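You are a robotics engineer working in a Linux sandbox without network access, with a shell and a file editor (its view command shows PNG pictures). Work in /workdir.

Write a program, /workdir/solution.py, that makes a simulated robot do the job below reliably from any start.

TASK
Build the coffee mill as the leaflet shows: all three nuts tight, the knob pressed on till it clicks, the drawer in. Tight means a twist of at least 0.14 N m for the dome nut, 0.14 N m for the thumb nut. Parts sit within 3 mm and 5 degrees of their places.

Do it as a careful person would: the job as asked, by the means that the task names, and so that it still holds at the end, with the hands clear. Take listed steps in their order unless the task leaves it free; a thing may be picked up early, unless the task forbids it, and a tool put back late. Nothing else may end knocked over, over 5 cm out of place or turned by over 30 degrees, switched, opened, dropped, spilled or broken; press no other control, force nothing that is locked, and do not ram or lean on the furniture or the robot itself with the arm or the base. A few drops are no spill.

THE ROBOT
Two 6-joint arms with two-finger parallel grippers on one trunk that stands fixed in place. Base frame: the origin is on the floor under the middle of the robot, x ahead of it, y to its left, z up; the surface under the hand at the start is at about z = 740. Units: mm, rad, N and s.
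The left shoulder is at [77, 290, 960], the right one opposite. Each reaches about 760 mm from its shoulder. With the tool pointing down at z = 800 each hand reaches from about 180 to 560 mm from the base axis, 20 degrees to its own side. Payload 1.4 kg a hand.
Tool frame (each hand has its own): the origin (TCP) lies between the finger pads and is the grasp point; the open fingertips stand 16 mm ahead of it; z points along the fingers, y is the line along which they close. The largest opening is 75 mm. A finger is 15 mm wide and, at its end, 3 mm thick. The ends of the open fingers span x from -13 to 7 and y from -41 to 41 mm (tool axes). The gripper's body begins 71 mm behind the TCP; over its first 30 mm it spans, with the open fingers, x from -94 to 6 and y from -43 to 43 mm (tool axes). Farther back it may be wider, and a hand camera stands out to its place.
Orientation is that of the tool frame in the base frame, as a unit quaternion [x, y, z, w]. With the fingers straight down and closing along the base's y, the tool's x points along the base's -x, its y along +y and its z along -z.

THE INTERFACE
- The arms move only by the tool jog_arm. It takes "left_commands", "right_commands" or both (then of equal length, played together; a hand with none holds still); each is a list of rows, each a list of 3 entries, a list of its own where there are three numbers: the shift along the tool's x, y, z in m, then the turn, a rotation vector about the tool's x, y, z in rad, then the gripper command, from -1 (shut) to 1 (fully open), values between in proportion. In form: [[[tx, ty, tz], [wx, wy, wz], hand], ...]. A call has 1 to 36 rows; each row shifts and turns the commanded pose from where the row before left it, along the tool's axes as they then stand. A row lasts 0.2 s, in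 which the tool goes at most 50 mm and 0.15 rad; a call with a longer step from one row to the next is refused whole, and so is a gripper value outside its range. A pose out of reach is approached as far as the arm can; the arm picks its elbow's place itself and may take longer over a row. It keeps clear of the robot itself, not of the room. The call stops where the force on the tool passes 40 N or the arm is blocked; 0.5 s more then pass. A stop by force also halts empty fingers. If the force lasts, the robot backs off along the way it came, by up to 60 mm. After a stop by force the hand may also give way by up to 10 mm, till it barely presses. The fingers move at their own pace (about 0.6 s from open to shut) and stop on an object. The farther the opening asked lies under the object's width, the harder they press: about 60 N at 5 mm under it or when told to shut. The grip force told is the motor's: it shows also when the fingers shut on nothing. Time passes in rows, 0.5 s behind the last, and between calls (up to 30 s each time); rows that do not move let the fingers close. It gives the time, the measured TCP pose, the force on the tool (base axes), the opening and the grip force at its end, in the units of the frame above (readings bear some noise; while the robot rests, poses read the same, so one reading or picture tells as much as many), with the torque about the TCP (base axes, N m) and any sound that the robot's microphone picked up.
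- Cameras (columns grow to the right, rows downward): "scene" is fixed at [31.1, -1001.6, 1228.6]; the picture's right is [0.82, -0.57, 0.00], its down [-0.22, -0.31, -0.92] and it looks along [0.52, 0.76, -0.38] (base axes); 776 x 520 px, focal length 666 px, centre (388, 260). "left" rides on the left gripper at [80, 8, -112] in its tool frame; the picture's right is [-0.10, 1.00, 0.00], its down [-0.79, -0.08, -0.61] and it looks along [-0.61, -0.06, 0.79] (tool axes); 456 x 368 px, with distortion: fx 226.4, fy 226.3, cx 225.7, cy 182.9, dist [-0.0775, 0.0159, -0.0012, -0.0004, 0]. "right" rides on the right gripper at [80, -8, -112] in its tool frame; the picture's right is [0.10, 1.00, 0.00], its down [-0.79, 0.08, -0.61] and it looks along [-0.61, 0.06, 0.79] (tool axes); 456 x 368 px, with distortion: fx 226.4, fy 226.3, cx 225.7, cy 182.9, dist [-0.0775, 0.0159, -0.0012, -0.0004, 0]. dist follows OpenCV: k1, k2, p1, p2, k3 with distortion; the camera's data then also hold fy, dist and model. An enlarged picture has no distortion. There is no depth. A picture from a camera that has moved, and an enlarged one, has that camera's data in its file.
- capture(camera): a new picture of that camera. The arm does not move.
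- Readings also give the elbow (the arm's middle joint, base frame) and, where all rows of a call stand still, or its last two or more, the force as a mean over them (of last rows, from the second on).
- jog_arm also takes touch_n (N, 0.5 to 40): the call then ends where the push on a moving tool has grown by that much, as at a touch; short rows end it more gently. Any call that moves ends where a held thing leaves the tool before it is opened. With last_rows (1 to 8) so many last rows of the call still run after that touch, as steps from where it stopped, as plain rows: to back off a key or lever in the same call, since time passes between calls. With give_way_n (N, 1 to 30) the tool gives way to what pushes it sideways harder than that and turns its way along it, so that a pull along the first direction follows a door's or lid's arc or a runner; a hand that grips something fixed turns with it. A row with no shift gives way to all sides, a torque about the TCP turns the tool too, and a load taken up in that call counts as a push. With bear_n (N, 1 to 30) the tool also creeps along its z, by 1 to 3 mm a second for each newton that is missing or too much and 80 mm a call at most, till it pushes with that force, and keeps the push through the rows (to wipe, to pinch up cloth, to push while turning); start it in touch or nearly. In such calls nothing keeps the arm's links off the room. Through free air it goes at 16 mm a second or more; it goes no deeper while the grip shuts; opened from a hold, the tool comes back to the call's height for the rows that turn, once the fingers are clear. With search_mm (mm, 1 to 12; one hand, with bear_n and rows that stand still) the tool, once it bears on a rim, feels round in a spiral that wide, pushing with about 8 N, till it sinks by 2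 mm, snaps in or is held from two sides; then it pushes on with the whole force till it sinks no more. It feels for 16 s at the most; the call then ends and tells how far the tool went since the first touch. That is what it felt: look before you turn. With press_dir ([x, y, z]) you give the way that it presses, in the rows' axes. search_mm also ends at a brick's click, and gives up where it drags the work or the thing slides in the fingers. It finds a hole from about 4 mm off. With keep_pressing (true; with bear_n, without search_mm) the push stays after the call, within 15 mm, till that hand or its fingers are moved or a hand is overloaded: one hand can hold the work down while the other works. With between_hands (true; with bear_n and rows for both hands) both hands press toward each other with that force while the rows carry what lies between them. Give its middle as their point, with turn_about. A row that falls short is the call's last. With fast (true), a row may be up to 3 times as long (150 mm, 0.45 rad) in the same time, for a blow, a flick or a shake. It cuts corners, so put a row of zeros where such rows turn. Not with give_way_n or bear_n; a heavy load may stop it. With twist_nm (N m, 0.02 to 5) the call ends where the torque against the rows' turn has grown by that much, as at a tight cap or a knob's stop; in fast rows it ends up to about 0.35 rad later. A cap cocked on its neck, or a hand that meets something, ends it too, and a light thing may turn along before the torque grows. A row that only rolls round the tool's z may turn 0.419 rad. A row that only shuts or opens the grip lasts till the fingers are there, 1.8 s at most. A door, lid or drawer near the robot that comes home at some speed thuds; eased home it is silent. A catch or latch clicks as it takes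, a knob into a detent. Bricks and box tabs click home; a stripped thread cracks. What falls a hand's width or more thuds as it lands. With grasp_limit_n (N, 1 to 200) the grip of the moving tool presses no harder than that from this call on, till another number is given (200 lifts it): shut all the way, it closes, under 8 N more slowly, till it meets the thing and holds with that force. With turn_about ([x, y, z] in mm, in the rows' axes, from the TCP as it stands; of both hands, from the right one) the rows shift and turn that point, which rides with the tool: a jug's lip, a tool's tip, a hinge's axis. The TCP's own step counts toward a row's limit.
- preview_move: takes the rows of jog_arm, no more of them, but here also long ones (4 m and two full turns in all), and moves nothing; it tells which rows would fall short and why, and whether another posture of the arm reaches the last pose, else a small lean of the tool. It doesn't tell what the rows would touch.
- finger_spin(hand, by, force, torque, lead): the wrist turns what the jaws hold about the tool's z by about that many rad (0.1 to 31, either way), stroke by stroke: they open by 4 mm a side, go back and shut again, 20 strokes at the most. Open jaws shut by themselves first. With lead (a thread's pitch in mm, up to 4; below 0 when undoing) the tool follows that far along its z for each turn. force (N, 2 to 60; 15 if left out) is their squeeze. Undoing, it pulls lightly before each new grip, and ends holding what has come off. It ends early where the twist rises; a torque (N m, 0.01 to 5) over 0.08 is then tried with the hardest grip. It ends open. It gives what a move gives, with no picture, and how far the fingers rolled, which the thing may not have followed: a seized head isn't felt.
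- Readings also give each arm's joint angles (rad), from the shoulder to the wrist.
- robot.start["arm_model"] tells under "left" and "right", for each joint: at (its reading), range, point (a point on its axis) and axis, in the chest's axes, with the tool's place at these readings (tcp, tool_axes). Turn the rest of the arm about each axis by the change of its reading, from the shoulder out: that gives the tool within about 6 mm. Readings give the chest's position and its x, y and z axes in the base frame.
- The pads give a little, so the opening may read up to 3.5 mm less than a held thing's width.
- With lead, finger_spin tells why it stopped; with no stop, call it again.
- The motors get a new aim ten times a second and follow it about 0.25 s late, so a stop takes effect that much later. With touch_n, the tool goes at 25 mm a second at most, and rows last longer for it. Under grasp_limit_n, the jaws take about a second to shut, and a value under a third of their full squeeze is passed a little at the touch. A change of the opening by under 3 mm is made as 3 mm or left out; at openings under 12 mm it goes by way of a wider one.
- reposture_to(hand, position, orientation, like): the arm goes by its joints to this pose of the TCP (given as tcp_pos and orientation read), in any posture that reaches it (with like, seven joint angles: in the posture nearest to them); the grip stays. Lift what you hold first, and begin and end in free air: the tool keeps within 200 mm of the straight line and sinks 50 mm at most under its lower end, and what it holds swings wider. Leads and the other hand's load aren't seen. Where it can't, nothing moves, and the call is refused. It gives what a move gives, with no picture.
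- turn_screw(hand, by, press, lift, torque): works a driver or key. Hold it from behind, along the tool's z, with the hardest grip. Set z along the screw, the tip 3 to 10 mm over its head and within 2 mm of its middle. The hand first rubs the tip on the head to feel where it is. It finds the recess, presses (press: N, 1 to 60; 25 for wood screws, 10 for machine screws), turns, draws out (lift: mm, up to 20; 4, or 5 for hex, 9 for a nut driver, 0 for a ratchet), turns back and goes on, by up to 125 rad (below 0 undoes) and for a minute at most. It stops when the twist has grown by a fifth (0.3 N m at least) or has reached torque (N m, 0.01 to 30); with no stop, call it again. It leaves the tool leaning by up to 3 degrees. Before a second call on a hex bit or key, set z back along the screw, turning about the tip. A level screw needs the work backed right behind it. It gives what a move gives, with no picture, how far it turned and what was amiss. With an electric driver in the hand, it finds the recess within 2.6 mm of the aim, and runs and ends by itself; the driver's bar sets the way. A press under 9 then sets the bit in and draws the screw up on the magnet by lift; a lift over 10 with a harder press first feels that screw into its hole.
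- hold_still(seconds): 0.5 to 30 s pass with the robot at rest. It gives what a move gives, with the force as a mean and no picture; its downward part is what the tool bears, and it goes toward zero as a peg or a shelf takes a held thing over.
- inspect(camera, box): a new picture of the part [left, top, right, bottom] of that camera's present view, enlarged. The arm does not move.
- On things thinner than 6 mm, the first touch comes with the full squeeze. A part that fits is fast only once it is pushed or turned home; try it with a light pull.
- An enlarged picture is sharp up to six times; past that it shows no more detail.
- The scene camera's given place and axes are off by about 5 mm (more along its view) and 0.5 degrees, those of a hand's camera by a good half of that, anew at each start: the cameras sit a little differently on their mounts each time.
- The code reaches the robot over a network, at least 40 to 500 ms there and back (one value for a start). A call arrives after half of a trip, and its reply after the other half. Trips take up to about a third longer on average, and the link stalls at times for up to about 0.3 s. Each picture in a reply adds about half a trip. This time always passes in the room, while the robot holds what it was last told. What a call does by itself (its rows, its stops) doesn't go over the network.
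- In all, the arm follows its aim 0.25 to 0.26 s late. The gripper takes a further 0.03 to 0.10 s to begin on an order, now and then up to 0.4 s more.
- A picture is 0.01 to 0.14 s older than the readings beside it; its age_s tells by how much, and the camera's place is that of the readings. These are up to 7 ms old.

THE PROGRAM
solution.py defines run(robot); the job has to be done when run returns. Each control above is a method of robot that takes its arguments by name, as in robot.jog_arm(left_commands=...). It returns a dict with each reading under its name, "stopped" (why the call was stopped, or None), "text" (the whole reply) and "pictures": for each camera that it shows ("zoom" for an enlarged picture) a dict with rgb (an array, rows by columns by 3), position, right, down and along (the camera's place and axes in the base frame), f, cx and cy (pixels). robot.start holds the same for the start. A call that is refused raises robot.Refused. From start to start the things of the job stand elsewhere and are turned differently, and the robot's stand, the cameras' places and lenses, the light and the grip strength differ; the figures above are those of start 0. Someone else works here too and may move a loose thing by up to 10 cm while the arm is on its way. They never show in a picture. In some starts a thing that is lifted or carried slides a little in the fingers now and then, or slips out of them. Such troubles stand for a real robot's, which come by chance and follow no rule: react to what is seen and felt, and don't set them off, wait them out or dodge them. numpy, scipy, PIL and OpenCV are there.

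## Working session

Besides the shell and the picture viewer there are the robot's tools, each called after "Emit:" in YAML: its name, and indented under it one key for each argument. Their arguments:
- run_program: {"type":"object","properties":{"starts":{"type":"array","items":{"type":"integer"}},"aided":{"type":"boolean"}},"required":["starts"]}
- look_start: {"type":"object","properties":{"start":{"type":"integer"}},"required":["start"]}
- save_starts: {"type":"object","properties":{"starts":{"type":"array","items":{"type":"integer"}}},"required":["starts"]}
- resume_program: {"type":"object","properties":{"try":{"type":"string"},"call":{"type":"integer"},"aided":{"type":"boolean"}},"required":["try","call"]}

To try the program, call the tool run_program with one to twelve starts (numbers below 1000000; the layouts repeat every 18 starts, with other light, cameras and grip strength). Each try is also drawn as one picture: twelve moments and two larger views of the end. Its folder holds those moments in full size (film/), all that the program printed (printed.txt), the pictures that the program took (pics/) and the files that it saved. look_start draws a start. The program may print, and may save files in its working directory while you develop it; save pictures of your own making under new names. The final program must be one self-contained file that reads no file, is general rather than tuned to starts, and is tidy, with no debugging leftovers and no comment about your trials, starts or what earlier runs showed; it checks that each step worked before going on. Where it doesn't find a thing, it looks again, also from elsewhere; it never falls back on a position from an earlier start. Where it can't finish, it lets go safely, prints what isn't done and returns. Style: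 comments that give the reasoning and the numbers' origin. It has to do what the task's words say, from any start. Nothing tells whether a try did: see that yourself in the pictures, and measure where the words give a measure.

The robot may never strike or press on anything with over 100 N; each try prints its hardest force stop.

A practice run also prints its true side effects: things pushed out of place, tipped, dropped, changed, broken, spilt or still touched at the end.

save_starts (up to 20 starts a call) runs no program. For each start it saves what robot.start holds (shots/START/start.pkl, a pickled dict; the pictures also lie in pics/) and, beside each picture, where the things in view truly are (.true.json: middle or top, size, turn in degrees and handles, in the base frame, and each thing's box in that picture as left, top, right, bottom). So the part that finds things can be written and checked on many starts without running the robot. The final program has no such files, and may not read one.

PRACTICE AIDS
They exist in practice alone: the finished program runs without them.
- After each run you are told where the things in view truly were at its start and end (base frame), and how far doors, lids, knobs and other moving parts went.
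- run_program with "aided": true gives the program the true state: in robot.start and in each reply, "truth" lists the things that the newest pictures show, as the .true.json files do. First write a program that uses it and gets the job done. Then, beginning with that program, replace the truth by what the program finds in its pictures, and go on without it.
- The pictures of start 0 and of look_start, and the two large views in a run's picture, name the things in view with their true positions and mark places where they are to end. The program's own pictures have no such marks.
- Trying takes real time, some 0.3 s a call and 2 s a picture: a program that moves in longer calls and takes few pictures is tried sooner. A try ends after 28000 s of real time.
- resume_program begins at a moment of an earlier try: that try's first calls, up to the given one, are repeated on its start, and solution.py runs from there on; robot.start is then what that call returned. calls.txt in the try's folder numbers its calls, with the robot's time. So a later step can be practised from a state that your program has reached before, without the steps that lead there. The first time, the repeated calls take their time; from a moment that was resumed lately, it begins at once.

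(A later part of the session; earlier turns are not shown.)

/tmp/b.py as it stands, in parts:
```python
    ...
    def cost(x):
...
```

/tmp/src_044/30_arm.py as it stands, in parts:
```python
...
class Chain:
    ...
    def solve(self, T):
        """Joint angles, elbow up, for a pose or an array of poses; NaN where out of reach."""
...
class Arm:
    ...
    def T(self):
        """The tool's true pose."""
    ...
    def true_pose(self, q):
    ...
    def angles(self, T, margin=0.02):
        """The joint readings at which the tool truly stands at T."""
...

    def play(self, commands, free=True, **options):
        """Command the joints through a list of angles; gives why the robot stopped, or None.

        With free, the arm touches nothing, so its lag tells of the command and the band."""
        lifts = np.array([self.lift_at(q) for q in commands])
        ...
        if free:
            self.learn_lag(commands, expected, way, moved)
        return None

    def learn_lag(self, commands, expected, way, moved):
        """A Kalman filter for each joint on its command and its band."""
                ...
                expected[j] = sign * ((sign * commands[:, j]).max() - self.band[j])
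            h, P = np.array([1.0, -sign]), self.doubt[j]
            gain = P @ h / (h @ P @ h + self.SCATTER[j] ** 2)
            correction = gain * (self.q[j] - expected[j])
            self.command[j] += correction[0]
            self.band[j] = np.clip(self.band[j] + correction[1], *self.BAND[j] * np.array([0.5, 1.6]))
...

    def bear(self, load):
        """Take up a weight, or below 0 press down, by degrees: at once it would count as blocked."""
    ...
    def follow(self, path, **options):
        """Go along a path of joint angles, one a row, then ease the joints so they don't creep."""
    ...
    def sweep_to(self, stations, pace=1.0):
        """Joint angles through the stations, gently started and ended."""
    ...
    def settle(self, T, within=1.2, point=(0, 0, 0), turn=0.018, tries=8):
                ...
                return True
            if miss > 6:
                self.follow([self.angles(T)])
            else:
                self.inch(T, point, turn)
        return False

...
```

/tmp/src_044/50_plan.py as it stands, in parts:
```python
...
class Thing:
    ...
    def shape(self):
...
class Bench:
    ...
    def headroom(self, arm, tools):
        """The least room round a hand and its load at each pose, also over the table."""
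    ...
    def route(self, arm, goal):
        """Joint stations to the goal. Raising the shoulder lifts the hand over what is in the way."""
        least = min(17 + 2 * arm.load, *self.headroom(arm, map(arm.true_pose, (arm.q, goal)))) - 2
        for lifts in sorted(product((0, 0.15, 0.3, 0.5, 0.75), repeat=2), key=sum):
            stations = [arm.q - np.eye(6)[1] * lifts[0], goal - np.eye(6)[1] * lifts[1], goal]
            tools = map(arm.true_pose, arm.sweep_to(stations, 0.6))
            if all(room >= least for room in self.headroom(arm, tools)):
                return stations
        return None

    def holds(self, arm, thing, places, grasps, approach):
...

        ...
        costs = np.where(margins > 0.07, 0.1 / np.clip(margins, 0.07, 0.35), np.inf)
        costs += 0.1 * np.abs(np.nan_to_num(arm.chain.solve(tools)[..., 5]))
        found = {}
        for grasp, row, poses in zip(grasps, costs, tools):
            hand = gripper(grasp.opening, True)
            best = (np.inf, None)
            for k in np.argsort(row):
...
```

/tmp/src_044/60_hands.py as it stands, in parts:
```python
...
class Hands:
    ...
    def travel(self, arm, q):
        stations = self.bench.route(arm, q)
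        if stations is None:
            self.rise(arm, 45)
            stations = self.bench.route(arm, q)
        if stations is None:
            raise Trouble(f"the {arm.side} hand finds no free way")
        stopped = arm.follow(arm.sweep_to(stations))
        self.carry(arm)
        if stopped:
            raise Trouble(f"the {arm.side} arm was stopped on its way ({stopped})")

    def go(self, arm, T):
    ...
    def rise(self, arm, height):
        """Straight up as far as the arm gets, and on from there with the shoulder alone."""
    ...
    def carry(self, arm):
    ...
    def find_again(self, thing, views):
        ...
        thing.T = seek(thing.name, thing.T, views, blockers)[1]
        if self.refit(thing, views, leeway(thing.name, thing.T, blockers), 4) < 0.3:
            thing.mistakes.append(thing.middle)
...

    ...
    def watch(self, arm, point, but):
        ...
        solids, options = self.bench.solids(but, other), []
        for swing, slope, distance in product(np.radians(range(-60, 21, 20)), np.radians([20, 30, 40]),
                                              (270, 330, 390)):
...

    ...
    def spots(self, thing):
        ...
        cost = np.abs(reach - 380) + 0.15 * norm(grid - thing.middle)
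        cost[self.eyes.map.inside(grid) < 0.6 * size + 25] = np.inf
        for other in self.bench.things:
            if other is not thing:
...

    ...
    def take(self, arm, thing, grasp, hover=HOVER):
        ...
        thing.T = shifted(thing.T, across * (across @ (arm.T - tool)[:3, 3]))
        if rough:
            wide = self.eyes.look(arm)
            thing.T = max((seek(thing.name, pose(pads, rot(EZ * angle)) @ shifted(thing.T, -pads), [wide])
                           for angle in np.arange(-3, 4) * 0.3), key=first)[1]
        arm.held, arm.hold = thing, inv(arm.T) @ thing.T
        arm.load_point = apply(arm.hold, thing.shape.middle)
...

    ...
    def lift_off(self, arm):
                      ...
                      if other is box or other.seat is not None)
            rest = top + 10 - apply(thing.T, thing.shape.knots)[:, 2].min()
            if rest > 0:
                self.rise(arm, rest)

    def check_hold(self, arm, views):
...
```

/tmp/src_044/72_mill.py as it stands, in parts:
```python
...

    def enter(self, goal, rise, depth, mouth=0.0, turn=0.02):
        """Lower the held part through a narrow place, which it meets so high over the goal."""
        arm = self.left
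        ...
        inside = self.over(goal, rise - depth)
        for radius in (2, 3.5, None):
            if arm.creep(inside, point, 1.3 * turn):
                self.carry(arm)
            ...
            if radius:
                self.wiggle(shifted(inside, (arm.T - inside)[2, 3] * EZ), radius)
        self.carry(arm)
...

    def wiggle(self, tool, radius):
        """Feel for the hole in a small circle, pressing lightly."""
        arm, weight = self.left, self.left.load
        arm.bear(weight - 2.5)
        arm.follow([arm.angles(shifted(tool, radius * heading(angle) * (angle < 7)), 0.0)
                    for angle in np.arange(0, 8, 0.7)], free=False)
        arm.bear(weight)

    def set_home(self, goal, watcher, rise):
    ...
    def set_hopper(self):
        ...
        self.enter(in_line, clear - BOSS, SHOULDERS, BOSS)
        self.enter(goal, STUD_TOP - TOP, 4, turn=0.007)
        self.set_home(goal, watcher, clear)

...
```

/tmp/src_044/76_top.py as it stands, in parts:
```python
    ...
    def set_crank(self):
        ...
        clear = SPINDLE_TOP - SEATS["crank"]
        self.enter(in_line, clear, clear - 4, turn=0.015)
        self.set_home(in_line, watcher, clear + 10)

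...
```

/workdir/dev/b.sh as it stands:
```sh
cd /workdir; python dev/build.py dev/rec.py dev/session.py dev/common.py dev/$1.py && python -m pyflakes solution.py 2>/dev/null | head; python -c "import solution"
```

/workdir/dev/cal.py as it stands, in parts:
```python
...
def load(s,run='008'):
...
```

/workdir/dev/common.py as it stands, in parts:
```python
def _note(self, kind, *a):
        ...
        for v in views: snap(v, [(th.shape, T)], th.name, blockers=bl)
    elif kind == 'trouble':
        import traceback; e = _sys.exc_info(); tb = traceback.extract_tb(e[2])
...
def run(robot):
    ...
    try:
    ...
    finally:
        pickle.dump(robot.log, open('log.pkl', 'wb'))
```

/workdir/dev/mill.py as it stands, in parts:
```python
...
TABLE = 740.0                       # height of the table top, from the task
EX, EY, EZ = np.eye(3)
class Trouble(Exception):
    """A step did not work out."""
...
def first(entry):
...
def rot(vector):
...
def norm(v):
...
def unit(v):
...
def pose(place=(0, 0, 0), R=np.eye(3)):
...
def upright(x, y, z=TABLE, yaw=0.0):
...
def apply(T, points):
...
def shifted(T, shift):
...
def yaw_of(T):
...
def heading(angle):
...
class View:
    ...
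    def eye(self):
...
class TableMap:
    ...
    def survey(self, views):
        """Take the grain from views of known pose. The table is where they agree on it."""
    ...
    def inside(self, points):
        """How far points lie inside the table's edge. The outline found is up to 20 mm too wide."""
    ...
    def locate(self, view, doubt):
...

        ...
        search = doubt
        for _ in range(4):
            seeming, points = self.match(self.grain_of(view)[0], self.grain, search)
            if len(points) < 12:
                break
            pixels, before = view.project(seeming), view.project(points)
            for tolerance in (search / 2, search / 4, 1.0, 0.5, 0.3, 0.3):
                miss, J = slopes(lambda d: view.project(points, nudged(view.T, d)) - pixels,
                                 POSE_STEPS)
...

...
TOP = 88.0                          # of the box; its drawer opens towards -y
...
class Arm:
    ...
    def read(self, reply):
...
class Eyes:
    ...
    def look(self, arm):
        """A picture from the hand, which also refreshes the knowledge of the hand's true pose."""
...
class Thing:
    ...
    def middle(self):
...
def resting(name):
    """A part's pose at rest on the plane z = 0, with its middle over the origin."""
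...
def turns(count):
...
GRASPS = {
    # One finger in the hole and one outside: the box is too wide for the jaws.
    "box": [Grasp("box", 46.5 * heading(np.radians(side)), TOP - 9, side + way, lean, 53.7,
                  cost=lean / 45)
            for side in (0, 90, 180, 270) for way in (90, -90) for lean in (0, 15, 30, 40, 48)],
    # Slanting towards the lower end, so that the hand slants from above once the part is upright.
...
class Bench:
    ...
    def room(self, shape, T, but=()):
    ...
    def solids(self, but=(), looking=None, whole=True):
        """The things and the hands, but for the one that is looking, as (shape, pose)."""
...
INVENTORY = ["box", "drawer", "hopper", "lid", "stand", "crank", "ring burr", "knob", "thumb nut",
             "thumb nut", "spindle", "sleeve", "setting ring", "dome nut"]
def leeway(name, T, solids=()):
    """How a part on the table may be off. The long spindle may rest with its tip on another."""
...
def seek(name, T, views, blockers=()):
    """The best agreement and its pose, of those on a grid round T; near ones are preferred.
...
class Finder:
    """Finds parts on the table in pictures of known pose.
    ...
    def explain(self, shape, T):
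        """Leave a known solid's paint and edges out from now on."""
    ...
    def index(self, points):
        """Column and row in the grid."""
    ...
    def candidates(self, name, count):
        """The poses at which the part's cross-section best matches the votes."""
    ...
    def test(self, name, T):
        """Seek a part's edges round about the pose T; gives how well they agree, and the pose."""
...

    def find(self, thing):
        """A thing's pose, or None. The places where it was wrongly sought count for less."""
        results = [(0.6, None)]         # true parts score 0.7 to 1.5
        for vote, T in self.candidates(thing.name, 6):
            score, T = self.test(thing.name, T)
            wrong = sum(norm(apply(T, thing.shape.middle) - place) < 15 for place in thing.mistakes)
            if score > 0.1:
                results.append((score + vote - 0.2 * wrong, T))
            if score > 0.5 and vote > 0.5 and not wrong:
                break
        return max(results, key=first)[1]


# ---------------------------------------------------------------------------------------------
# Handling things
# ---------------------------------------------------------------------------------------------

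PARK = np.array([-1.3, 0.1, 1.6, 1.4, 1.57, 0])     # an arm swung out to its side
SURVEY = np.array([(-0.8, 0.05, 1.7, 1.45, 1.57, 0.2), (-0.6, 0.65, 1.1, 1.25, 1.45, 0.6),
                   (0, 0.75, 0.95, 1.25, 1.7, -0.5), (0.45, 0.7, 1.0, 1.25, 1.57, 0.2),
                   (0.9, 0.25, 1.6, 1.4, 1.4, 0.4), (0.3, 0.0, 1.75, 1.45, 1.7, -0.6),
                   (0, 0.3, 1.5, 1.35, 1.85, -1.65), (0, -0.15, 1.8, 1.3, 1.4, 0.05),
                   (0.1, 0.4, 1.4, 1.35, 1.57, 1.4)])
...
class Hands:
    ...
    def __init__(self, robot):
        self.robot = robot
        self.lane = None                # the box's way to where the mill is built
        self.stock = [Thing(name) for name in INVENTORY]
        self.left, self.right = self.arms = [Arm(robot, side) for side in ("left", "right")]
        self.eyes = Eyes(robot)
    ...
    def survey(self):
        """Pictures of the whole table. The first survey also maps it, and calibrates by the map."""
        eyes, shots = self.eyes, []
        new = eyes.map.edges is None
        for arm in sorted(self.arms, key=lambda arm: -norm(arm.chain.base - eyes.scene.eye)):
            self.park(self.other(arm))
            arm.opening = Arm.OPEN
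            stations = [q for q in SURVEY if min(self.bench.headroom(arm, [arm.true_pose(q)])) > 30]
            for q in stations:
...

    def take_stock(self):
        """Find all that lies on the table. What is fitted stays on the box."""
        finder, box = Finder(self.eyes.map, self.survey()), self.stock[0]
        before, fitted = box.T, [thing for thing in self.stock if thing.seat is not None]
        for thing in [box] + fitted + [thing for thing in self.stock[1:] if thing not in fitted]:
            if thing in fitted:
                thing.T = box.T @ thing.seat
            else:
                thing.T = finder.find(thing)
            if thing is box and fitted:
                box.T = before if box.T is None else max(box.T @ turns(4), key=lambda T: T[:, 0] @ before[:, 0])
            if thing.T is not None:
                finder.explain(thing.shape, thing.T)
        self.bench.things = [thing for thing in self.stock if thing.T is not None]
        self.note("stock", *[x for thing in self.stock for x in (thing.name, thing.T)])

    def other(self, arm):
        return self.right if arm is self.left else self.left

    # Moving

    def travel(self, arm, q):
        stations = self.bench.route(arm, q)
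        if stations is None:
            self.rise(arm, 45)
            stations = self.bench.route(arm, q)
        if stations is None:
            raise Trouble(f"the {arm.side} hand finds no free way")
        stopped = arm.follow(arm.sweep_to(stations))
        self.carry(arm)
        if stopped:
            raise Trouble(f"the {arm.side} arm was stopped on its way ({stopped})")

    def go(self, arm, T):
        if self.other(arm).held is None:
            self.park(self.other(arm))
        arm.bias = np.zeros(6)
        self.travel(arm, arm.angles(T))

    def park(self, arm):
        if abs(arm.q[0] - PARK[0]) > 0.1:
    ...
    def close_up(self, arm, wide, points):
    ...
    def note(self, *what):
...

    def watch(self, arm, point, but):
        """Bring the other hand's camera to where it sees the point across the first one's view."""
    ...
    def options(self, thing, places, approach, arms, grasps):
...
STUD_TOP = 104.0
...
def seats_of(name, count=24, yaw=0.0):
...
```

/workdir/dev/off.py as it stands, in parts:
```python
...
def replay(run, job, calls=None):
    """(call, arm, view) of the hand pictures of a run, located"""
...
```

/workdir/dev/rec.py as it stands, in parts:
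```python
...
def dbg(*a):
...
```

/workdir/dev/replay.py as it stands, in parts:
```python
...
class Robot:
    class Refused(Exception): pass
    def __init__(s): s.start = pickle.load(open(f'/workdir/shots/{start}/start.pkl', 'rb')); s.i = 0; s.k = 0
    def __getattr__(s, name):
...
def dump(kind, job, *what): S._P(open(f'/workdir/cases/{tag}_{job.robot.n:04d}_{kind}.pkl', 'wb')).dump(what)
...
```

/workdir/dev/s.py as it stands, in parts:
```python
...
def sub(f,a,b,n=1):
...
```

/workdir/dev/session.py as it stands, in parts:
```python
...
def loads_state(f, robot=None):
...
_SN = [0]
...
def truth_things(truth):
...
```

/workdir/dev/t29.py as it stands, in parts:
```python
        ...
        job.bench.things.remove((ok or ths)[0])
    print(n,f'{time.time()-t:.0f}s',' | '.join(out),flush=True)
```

View /workdir/v/a.png

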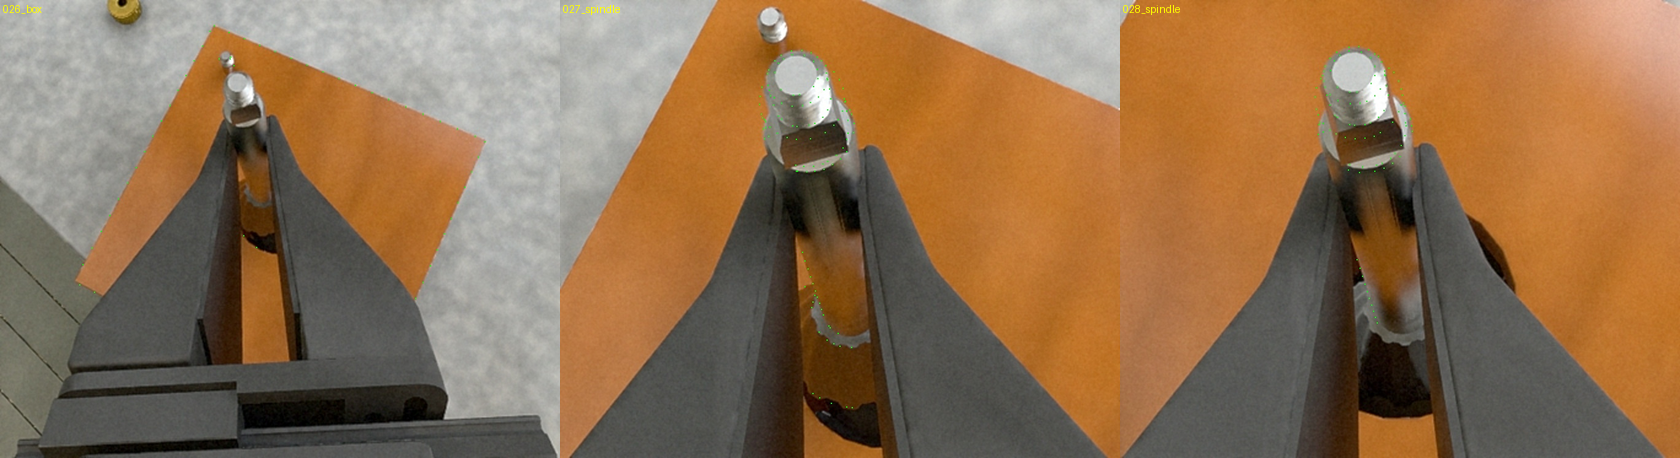

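```bash
cd /workdir && export OMP_NUM_THREADS=1 OPENBLAS_NUM_THREADS=1; cat dev/s.py; python - <<'EOF'
import sys; sys.path.insert(0,'dev')
from s import sub
# command tracking
sub('src/30_arm.py','''            if miss > 6:
                self.follow([self.angles(T)])
''','''            if miss > 6:
                self.follow([self.angles(T)], free=False)
                if norm(apply(T, point) - apply(self.T, point)) > 12:       # something is in the way
                    break
''')
sub('src/30_arm.py','''    def play(self, commands, free=True, **options):
        """Command the joints through a list of angles; gives why the robot stopped, or None.

        With free, the arm touches nothing, so its lag tells of the command and the band."""''','''    def play(self, commands, free=True, surely=False, **options):
        """Command the joints through a list of angles; gives why the robot stopped, or None.

        With free, the arm should touch nothing, so its lag tells of the command and the band.
        With surely, it is so far from all things that even an unlikely lag is believed."""''')
sub('src/30_arm.py','self.learn_lag(commands, expected, way, moved)\n        return None','self.learn_lag(commands, expected, way, moved, surely)\n        return None')
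sub('src/30_arm.py','def learn_lag(self, commands, expected, way, moved):','def learn_lag(self, commands, expected, way, moved, surely):')
sub('src/30_arm.py','''            h, P = np.array([1.0, -sign]), self.doubt[j]
            gain = P @ h / (h @ P @ h + self.SCATTER[j] ** 2)
            correction = gain * (self.q[j] - expected[j])
''','''            h, P, surprise = np.array([1.0, -sign]), self.doubt[j], self.q[j] - expected[j]
            if surprise ** 2 > 4 ** 2 * (h @ P @ h + self.SCATTER[j] ** 2):
                if not surely:
                    continue
                P = P + np.diag([surprise ** 2, 0])
            gain = P @ h / (h @ P @ h + self.SCATTER[j] ** 2)
            correction = gain * surprise
''')
# routes
sub('src/50_plan.py','''        least = min(17 + 2 * arm.load, *self.headroom(arm, map(arm.true_pose, (arm.q, goal)))) - 2
        for lifts in sorted(product((0, 0.15, 0.3, 0.5, 0.75), repeat=2), key=sum):
            stations = [arm.q - np.eye(6)[1] * lifts[0], goal - np.eye(6)[1] * lifts[1], goal]
            tools = map(arm.true_pose, arm.sweep_to(stations, 0.6))
            if all(room >= least for room in self.headroom(arm, tools)):
                return stations
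        return None
''','''        ends = [arm.true_pose(q) for q in (arm.q, goal)]
        rooms = list(self.headroom(arm, ends))

        def fine(q):        # only near its ends may the way be as narrow as they are
            tool = arm.true_pose(q)
            need = [room - 2 + max(norm((tool - end)[:3, 3]) - 25, 0) / 6 for room, end in zip(rooms, ends)]
            return next(self.headroom(arm, [tool])) >= min(15 + 2 * arm.load, *need)

        for lifts in sorted(product((0, 0.06, 0.14, 0.25, 0.45, 0.75), repeat=2), key=sum):
            stations = [arm.q - np.eye(6)[1] * lifts[0], goal - np.eye(6)[1] * lifts[1], goal]
            if all(map(fine, arm.sweep_to(stations, 0.6))):
                return stations
        return None
''')
sub('src/50_plan.py','''        costs += 0.1 * np.abs(np.nan_to_num(arm.chain.solve(tools)[..., 5]))
''','''        costs += 0.1 * np.abs(np.nan_to_num(arm.chain.solve(tools)[..., 5]))
        # A hand that comes from the other arm's side is in that one's way.
        aside = unit((tools[..., :3, 3] - arm.chain.base * [1, -1, 1]) * [1, 1, 0])
        costs += 2 * np.maximum(np.sum(tools[..., :3, 2] * aside, -1) - 0.55, 0)
''')
sub('src/60_hands.py','''        stations = self.bench.route(arm, q)
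        if stations is None:
            self.rise(arm, 45)
            stations = self.bench.route(arm, q)
        if stations is None:
            raise Trouble(f"the {arm.side} hand finds no free way")
        stopped = arm.follow(arm.sweep_to(stations))
        self.carry(arm)
        if stopped:
            raise Trouble(f"the {arm.side} arm was stopped on its way ({stopped})")
''','''        """Through free air; slowly with a part, so that it doesn't roll far if it slips."""
        for _ in range(2):
            stations = self.bench.route(arm, q)
            if stations is None:
                self.rise(arm, 45)
                stations = self.bench.route(arm, q)
            if stations is None:
                raise Trouble(f"the {arm.side} hand finds no free way")
            stopped = arm.follow(arm.sweep_to(stations, 0.35 if arm.held else 1), surely=True)
            self.carry(arm)
            if stopped != "out of reach":
                break
        if stopped:
            raise Trouble(f"the {arm.side} arm was stopped on its way ({stopped})")
''')
sub('src/60_hands.py','product(np.radians(range(-60, 21, 20)), np.radians([20, 30, 40]),','product(np.radians(range(-60, 61, 20)), np.radians([20, 30, 40]),')
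sub('src/60_hands.py','leeway(thing.name, thing.T, blockers), 4) < 0.3:','leeway(thing.name, thing.T, blockers), 4) < 0.2:')
sub('src/60_hands.py','''        if rough:
            wide = self.eyes.look(arm)
            thing.T = max((seek(thing.name, pose(pads, rot(EZ * angle)) @ shifted(thing.T, -pads), [wide])
                           for angle in np.arange(-3, 4) * 0.3), key=first)[1]
''','''        if thing.name == "spindle":
            askew = np.arcsin(across @ thing.T[:3, 2]) * np.sign(np.cross(across, thing.T[:3, 2])[2])
            thing.T = pose(pads, rot(EZ * askew)) @ shifted(thing.T, -pads)
''')
sub('src/60_hands.py','''            rest = top + 10 - apply(thing.T, thing.shape.knots)[:, 2].min()
            if rest > 0:
                self.rise(arm, rest)
''','''            for _ in range(4):
                rest = top + 5 - apply(thing.T, thing.shape.knots)[:, 2].min()
                if rest < 0:
                    return
                self.rise(arm, min(rest + 10, 60))
            raise Trouble(f"the {thing.name} does not come off the mill")
''')
sub('src/60_hands.py','''        cost[self.eyes.map.inside(grid) < 0.6 * size + 25] = np.inf
''','''        rim = self.eyes.map.inside(grid) - 0.6 * size
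        cost += np.where(rim < 25, np.inf, np.maximum(70 - rim, 0))
''')
# twisting
sub('src/72_mill.py','''    def enter(self, goal, rise, depth, mouth=0.0, turn=0.02):
        """Lower the held part through a narrow place, which it meets so high over the goal."""''','''    def enter(self, goal, rise, depth, mouth=0.0, turn=0.02, twist=0.0):
        """Lower the held part through a narrow place, which it meets so high over the goal.

        A part that only fits at the right turn is also twisted to and fro if it sticks."""''')
sub('src/72_mill.py','''        for radius in (2, 3.5, None):
''','''        for radius in (0.3, 1.3, 2.5, None) if twist else (2, 3.5, None):
''')
sub('src/72_mill.py','''self.wiggle(shifted(inside, (arm.T - inside)[2, 3] * EZ), radius)''','''self.wiggle(shifted(inside, (arm.T - inside)[2, 3] * EZ), radius, twist)''')
sub('src/72_mill.py','''    def wiggle(self, tool, radius):
        """Feel for the hole in a small circle, pressing lightly."""
        arm, weight = self.left, self.left.load
        arm.bear(weight - 2.5)
        arm.follow([arm.angles(shifted(tool, radius * heading(angle) * (angle < 7)), 0.0)
                    for angle in np.arange(0, 8, 0.7)], free=False)
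        arm.bear(weight)
''','''    def wiggle(self, tool, radius, twist=0.0):
        """Feel for the hole in a small circle, pressing lightly."""
        arm, weight = self.left, self.left.load
        axis = apply(tool, arm.hold[:3, 3])
        arm.bear(weight - 2.5)
        tools = [pose(axis + radius * heading(angle), rot(EZ * twist * np.sin(2 * angle))) @ shifted(tool, -axis)
                 for angle in np.linspace(0, 2 * np.pi, 29 if twist else 10)]
        arm.follow([arm.angles(T, 0.0) for T in tools + [tool] * 2], free=False)
        arm.bear(weight)
''')
sub('src/72_mill.py','self.enter(goal, STUD_TOP - TOP, 4, turn=0.007)','self.enter(goal, STUD_TOP - TOP, 4, turn=0.007, twist=0.03)')
sub('src/76_top.py','self.enter(in_line, clear, clear - 4, turn=0.015)','self.enter(in_line, clear, clear - 4, turn=0.015, twist=0.12)')
EOF
sh dev/b.sh e8; cat > dev/t34.py <<'EOF'
from off import *
import time
for f in sys.argv[1:]:
    table,views,truth=loads_state(f); st=f.split('start')[1].split('_')[0]
    things=truth_things(truth); t=time.time(); F=Finder(table,views); out=[]; offs=[]
    for name in INVENTORY:
        th=Thing(name); T=F.find(th)
        tr=[x for x in things if x.name==name]
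        if T is None:
            out.append(f'{name} MISSING')
            if tr:
                for v,C in F.candidates(name,12):
                    s,T2=F.test(name,C); out.append(f'({v:.2f} {s:.2f} {norm(apply(T2,th.shape.middle)-tr[0].middle):.0f})')
            continue
        F.explain(th.shape,T)
        if tr:
            d=min((apply(T,th.shape.middle)-x.middle for x in tr),key=norm); offs.append((name,d))
    m=np.median([d for _,d in offs],0)
    print(st,f'{time.time()-t:.0f}s',*out,*[f'{n} {norm((d-m)[:2]):.1f}' for n,d in offs if norm((d-m)[:2])>2.5],flush=True)
EOF
python dev/t34.py cases/044_start{36,37,39}_0000_finder.pkl > /tmp/a.txt & python dev/t34.py cases/044_start{44,50,51}_0000_finder.pkl; wait; cat /tmp/a.txt
```

```text
import sys
def sub(f,a,b,n=1):
    f='/workdir/'+f; s=open(f).read(); assert a in s,(f,a); open(f,'w').write(s.replace(a,b,n))
44 37s
50 36s
51 34s
36 37s dome nut MISSING (0.31 0.16 5) (0.23 0.26 555) (0.14 0.10 248) (0.13 0.18 225) (0.11 0.02 326) (0.10 0.15 315) (0.10 0.08 821) (0.09 0.01 160) (0.09 0.01 140) (0.08 0.04 344) (0.08 0.05 290) (0.08 0.10 303) knob 2.5
37 39s
39 34s
```

```bash
cd /workdir && export OMP_NUM_THREADS=1 OPENBLAS_NUM_THREADS=1; python dev/t30.py dome; python - <<'EOF'
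import sys; sys.path.insert(0,'dev')
from s import sub
sub('src/50_plan.py','''        # A hand that comes from the other arm's side is in that one's way.
        aside = unit((tools[..., :3, 3] - arm.chain.base * [1, -1, 1]) * [1, 1, 0])
        costs += 2 * np.maximum(np.sum(tools[..., :3, 2] * aside, -1) - 0.55, 0)
''','''        if places[..., 2, 3].min(initial=np.inf) > TABLE + 40:      # on the mill, the other hand wants to watch
            away = unit((tools[..., :3, 3] - arm.chain.base * [1, -1, 1]) * [1, 1, 0])
            costs += 5 * np.maximum(np.sum(tools[..., :3, 2] * away, -1) - 0.3, 0)
''')
a=open('src/55_find.py').read()
i=a.index('    def find(self, thing):')
a=a[:i]+'''    def find(self, thing):
        """The likeliest poses of a thing with their scores, the best first.

        Where it was last seen is tried first; where it was sought in vain counts for less."""
        def places():
            if thing.T is not None:
                yield 0.45, upright(*thing.middle[:2], TABLE, yaw_of(thing.T)) @ resting(thing.name)
            yield from self.candidates(thing.name, 6)

        results = []
        for vote, T in places():
            score, T = self.test(thing.name, T)
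            wrong = sum(norm(apply(T, thing.shape.middle) - place) < 15 for place in thing.mistakes)
            if score > 0.1 or vote > 0.25:
                results.append((score + min(vote, 4 * score) - 0.2 * wrong, T))
            if score > 0.45 and vote > 0.4 and not wrong:
                break
        return sorted(results, key=first, reverse=True)
'''
open('src/55_find.py','w').write(a)
a=open('src/60_hands.py').read()
i=a.index('    def take_stock(self):'); j=a.index('    def other(self, arm):')
a=a[:i]+'''    def take_stock(self):
        """Find all that lies on the table. What is fitted stays on the box, and the stand is screwed down."""
        finder, box, doubtful = Finder(self.eyes.map, self.survey()), self.stock[0], {}
        before, fitted = box.T, [thing for thing in self.stock if thing.seat is not None]
        for thing in [box] + fitted + [thing for thing in self.stock[1:] if thing not in fitted]:
            if thing in fitted:
                thing.T = box.T @ thing.seat
            elif thing.name != "stand" or thing.T is None:
                guesses = finder.find(thing)
                score, T = guesses[0] if guesses else (0, None)
                thing.T = T if score > 0.6 else None        # true parts score 0.5 to 1.5, false ones up to 0.6
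                if score < 0.75:
                    doubtful[thing] = [T for _, T in guesses[:4]]
            if thing is box and fitted:
                box.T = before if box.T is None else max(box.T @ turns(4), key=lambda T: T[:, 0] @ before[:, 0])
            if thing.T is not None:
                finder.explain(thing.shape, thing.T)
        self.bench.things = [thing for thing in self.stock if thing.T is not None]
        for thing, guesses in doubtful.items():
            if thing is not box:
                thing.T = self.look_closer(thing, guesses)
                self.bench.things = [thing for thing in self.stock if thing.T is not None]
        self.note("stock", *[x for thing in self.stock for x in (thing.name, thing.T)])

    def look_closer(self, thing, guesses):
        """The one of the poses that a picture from nearby bears out best, or None."""
        results = [(0.2, None)]
        for T in guesses:
            point = apply(T, thing.shape.middle)
            idle = max(self.arms, key=lambda arm: norm(arm.chain.base - point))
            self.park(idle)
            arm = self.bench.room(thing.shape, T, [thing]) > -5 and self.watch(idle, point, [thing], (40, 55))
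            if arm:
                view = self.close_up(arm, self.eyes.look(arm), apply(T, thing.shape.knots))
                results.append(seek(thing.name, T, [view], self.bench.solids([thing], whole=False)))
                self.note("closer", thing, *results[-1], view)
                if results[-1][0] > 0.3:
                    break
        return max(results, key=first)[1]

'''+a[j:]
open('src/60_hands.py','w').write(a)
sub('src/60_hands.py','def watch(self, arm, point, but):','def watch(self, arm, point, but, slopes=(20, 30, 40)):')
sub('src/60_hands.py','np.radians(range(-60, 61, 20)), np.radians([20, 30, 40]),','np.radians(range(-60, 61, 20)), np.radians(slopes),')
sub('src/60_hands.py','''        new = eyes.map.edges is None
''','''        new = eyes.map.edges is None
        elsewhere = np.sin(2.4 * self.surveys) * np.array([0.2, 0, 0, 0, 0, 0.2])
        self.surveys += 1
''')
sub('src/60_hands.py','stations = [q for q in SURVEY if','stations = [q for q in SURVEY + elsewhere if')
sub('src/60_hands.py','''        self.lane = None                # the box's way to where the mill is built
''','''        self.lane = None                # the box's way to where the mill is built
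        self.surveys = 0
''')
sub('dev/common.py',"    elif kind == 'trouble':","""    elif kind == 'closer':
        th, sc, T, v = a; dbg(t, 'closer', th.name, round(sc, 2), show(T), 'snap', _SN[0] + 1); snap(v, [(th.shape, T)], 'closer ' + th.name)
    elif kind == 'trouble':""")
sub('dev/common.py',"        pickle.dump(robot.log, open('log.pkl', 'wb'))","        pickle.dump(robot.log, open('log.pkl', 'wb')); pickle.dump(robot.start, open('start.pkl', 'wb'))")
sub('dev/replay.py',"s.start = pickle.load(open(f'/workdir/shots/{start}/start.pkl', 'rb'))","s.start = pickle.load(open(run + '/start.pkl' if os.path.exists(run + '/start.pkl') else f'/workdir/shots/{start}/start.pkl', 'rb'))")
sub('dev/t34.py',"th=Thing(name); T=F.find(th)","th=Thing(name); G=F.find(th); T=G[0][1] if G and G[0][0]>.6 else None\n        if not G or G[0][0]<.75: out.append(f'{name} doubtful '+' '.join(f'{g[0]:.2f}' for g in G))")
EOF
sh dev/b.sh e8; python dev/names.py dev/mill.py | grep -v 'unused local'; cat > dev/t35.py <<'EOF'
from off import *
for f in sorted(glob.glob('/workdir/runs/044*/ck_*box.pkl')):
    job,_,_=loads_state(f); sp=[t for t in job.stock if t.name=='spindle'][0]; box=job.stock[0]
    if sp.T is None: continue
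    d=job.options(sp,box.T@seats_of('spindle'),50*EZ,[job.left],GRASPS['spindle'])
    print(f[-40:],[(GRASPS['spindle'].index(g),round(c,2),np.degrees(np.arctan2(*(T@g.T)[1::-1,2])).round()) for (a,g),(c,T) in d.items()])
EOF
python dev/t35.py
```

```text
39_0048_dome_nut       prior 0.35 seek 0.35 fit 0.31 borne 0.88  moved [-2.   1.1] 0.7  truth-prior [2. 1.] px/mm 7.7
39_0062_dome_nut       prior 0.16 seek 0.26 fit 0.23 borne 0.51  moved [ 1.3 -2.3] -0.1  truth-prior [ 4. -2.] px/mm 1.3
50_0173_dome_nut       prior 0.29 seek 0.34 fit 0.29 borne 0.65  moved [-0.5 -0.4] -0.4  truth-prior [ 3. -0.] px/mm 7.4
50_0187_dome_nut       prior 0.24 seek 0.30 fit 0.29 borne 0.53  moved [ 1.3 -0.2] 0.3  truth-prior [3. 1.] px/mm 1.3
undefined diff in hold_crank
unused globals ['linear_sum_assignment', 'run', 'tilt_of']
unknown attrs ['Refused', 'equations', 'inspect', 'jog_arm', 'neighbors', 'reduceat', 'simplices', 'start']
unused members ['cells', 'force']
workdir/runs/044_start36/ck_0212_box.pkl [(2, np.float64(0.56), np.float64(-84.0)), (3, np.float64(0.46), np.float64(-99.0))]
workdir/runs/044_start37/ck_0142_box.pkl [(2, np.float64(0.55), np.float64(-91.0)), (3, np.float64(0.48), np.float64(-106.0))]
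workdir/runs/044_start44/ck_0159_box.pkl [(2, np.float64(0.56), np.float64(-88.0)), (3, np.float64(0.46), np.float64(-103.0))]
workdir/runs/044_start50/ck_0224_box.pkl [(2, np.float64(0.56), np.float64(-84.0)), (3, np.float64(0.46), np.float64(-99.0))]
```

```bash
cd /workdir && ls src dev runs | tail -100 && wc -l src/*.py && cat dev/e8.py dev/b.sh
```

```text
008_start3
008_start4
008_start5
008_start6
008_start7
008_start8
009_start0
010_start15
010_start7
011_start7
012_start7
013_start15
013_start7
014_start7
015_start7
016_start7
017_start7
018_start7
019_start7
020_start7
021_start7
022_start0
022_start15
022_start7
023_start7
024_start7
025_start7
026_start7
027_start7
028_start7
029_start7
030_start7
031_start7
032_start7
033_start7
034_start7
035_start7
036_start7
037_start7
038_start7
039_start7
040_start0
040_start1
040_start2
040_start3
040_start4
040_start5
040_start6
040_start7
040_start8
041_start10
041_start11
041_start12
041_start13
041_start14
041_start15
041_start16
041_start17
041_start9
042_start18
042_start19
042_start20
042_start21
042_start22
042_start23
042_start24
042_start25
042_start26
043_start27
043_start28
043_start29
043_start30
043_start31
043_start32
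043_start33
043_start34
043_start35
044_start36
044_start37
044_start39
044_start44
044_start50
044_start51

src:
10_geometry.py
20_camera.py
25_shapes.py
26_parts.py
30_arm.py
40_eyes.py
50_plan.py
55_find.py
60_hands.py
68_seats.py
70_job.py
72_mill.py
74_nuts.py
76_top.py
80_run.py
   121 src/10_geometry.py
   227 src/20_camera.py
   195 src/25_shapes.py
    83 src/26_parts.py
   417 src/30_arm.py
   137 src/40_eyes.py
   202 src/50_plan.py
   199 src/55_find.py
   407 src/60_hands.py
    28 src/68_seats.py
    89 src/70_job.py
   159 src/72_mill.py
   146 src/74_nuts.py
   230 src/76_top.py
    51 src/80_run.py
  2691 total
LAST = None
cd /workdir; python dev/build.py dev/rec.py dev/session.py dev/common.py dev/$1.py && python -m pyflakes solution.py 2>/dev/null | head; python -c "import solution"
```

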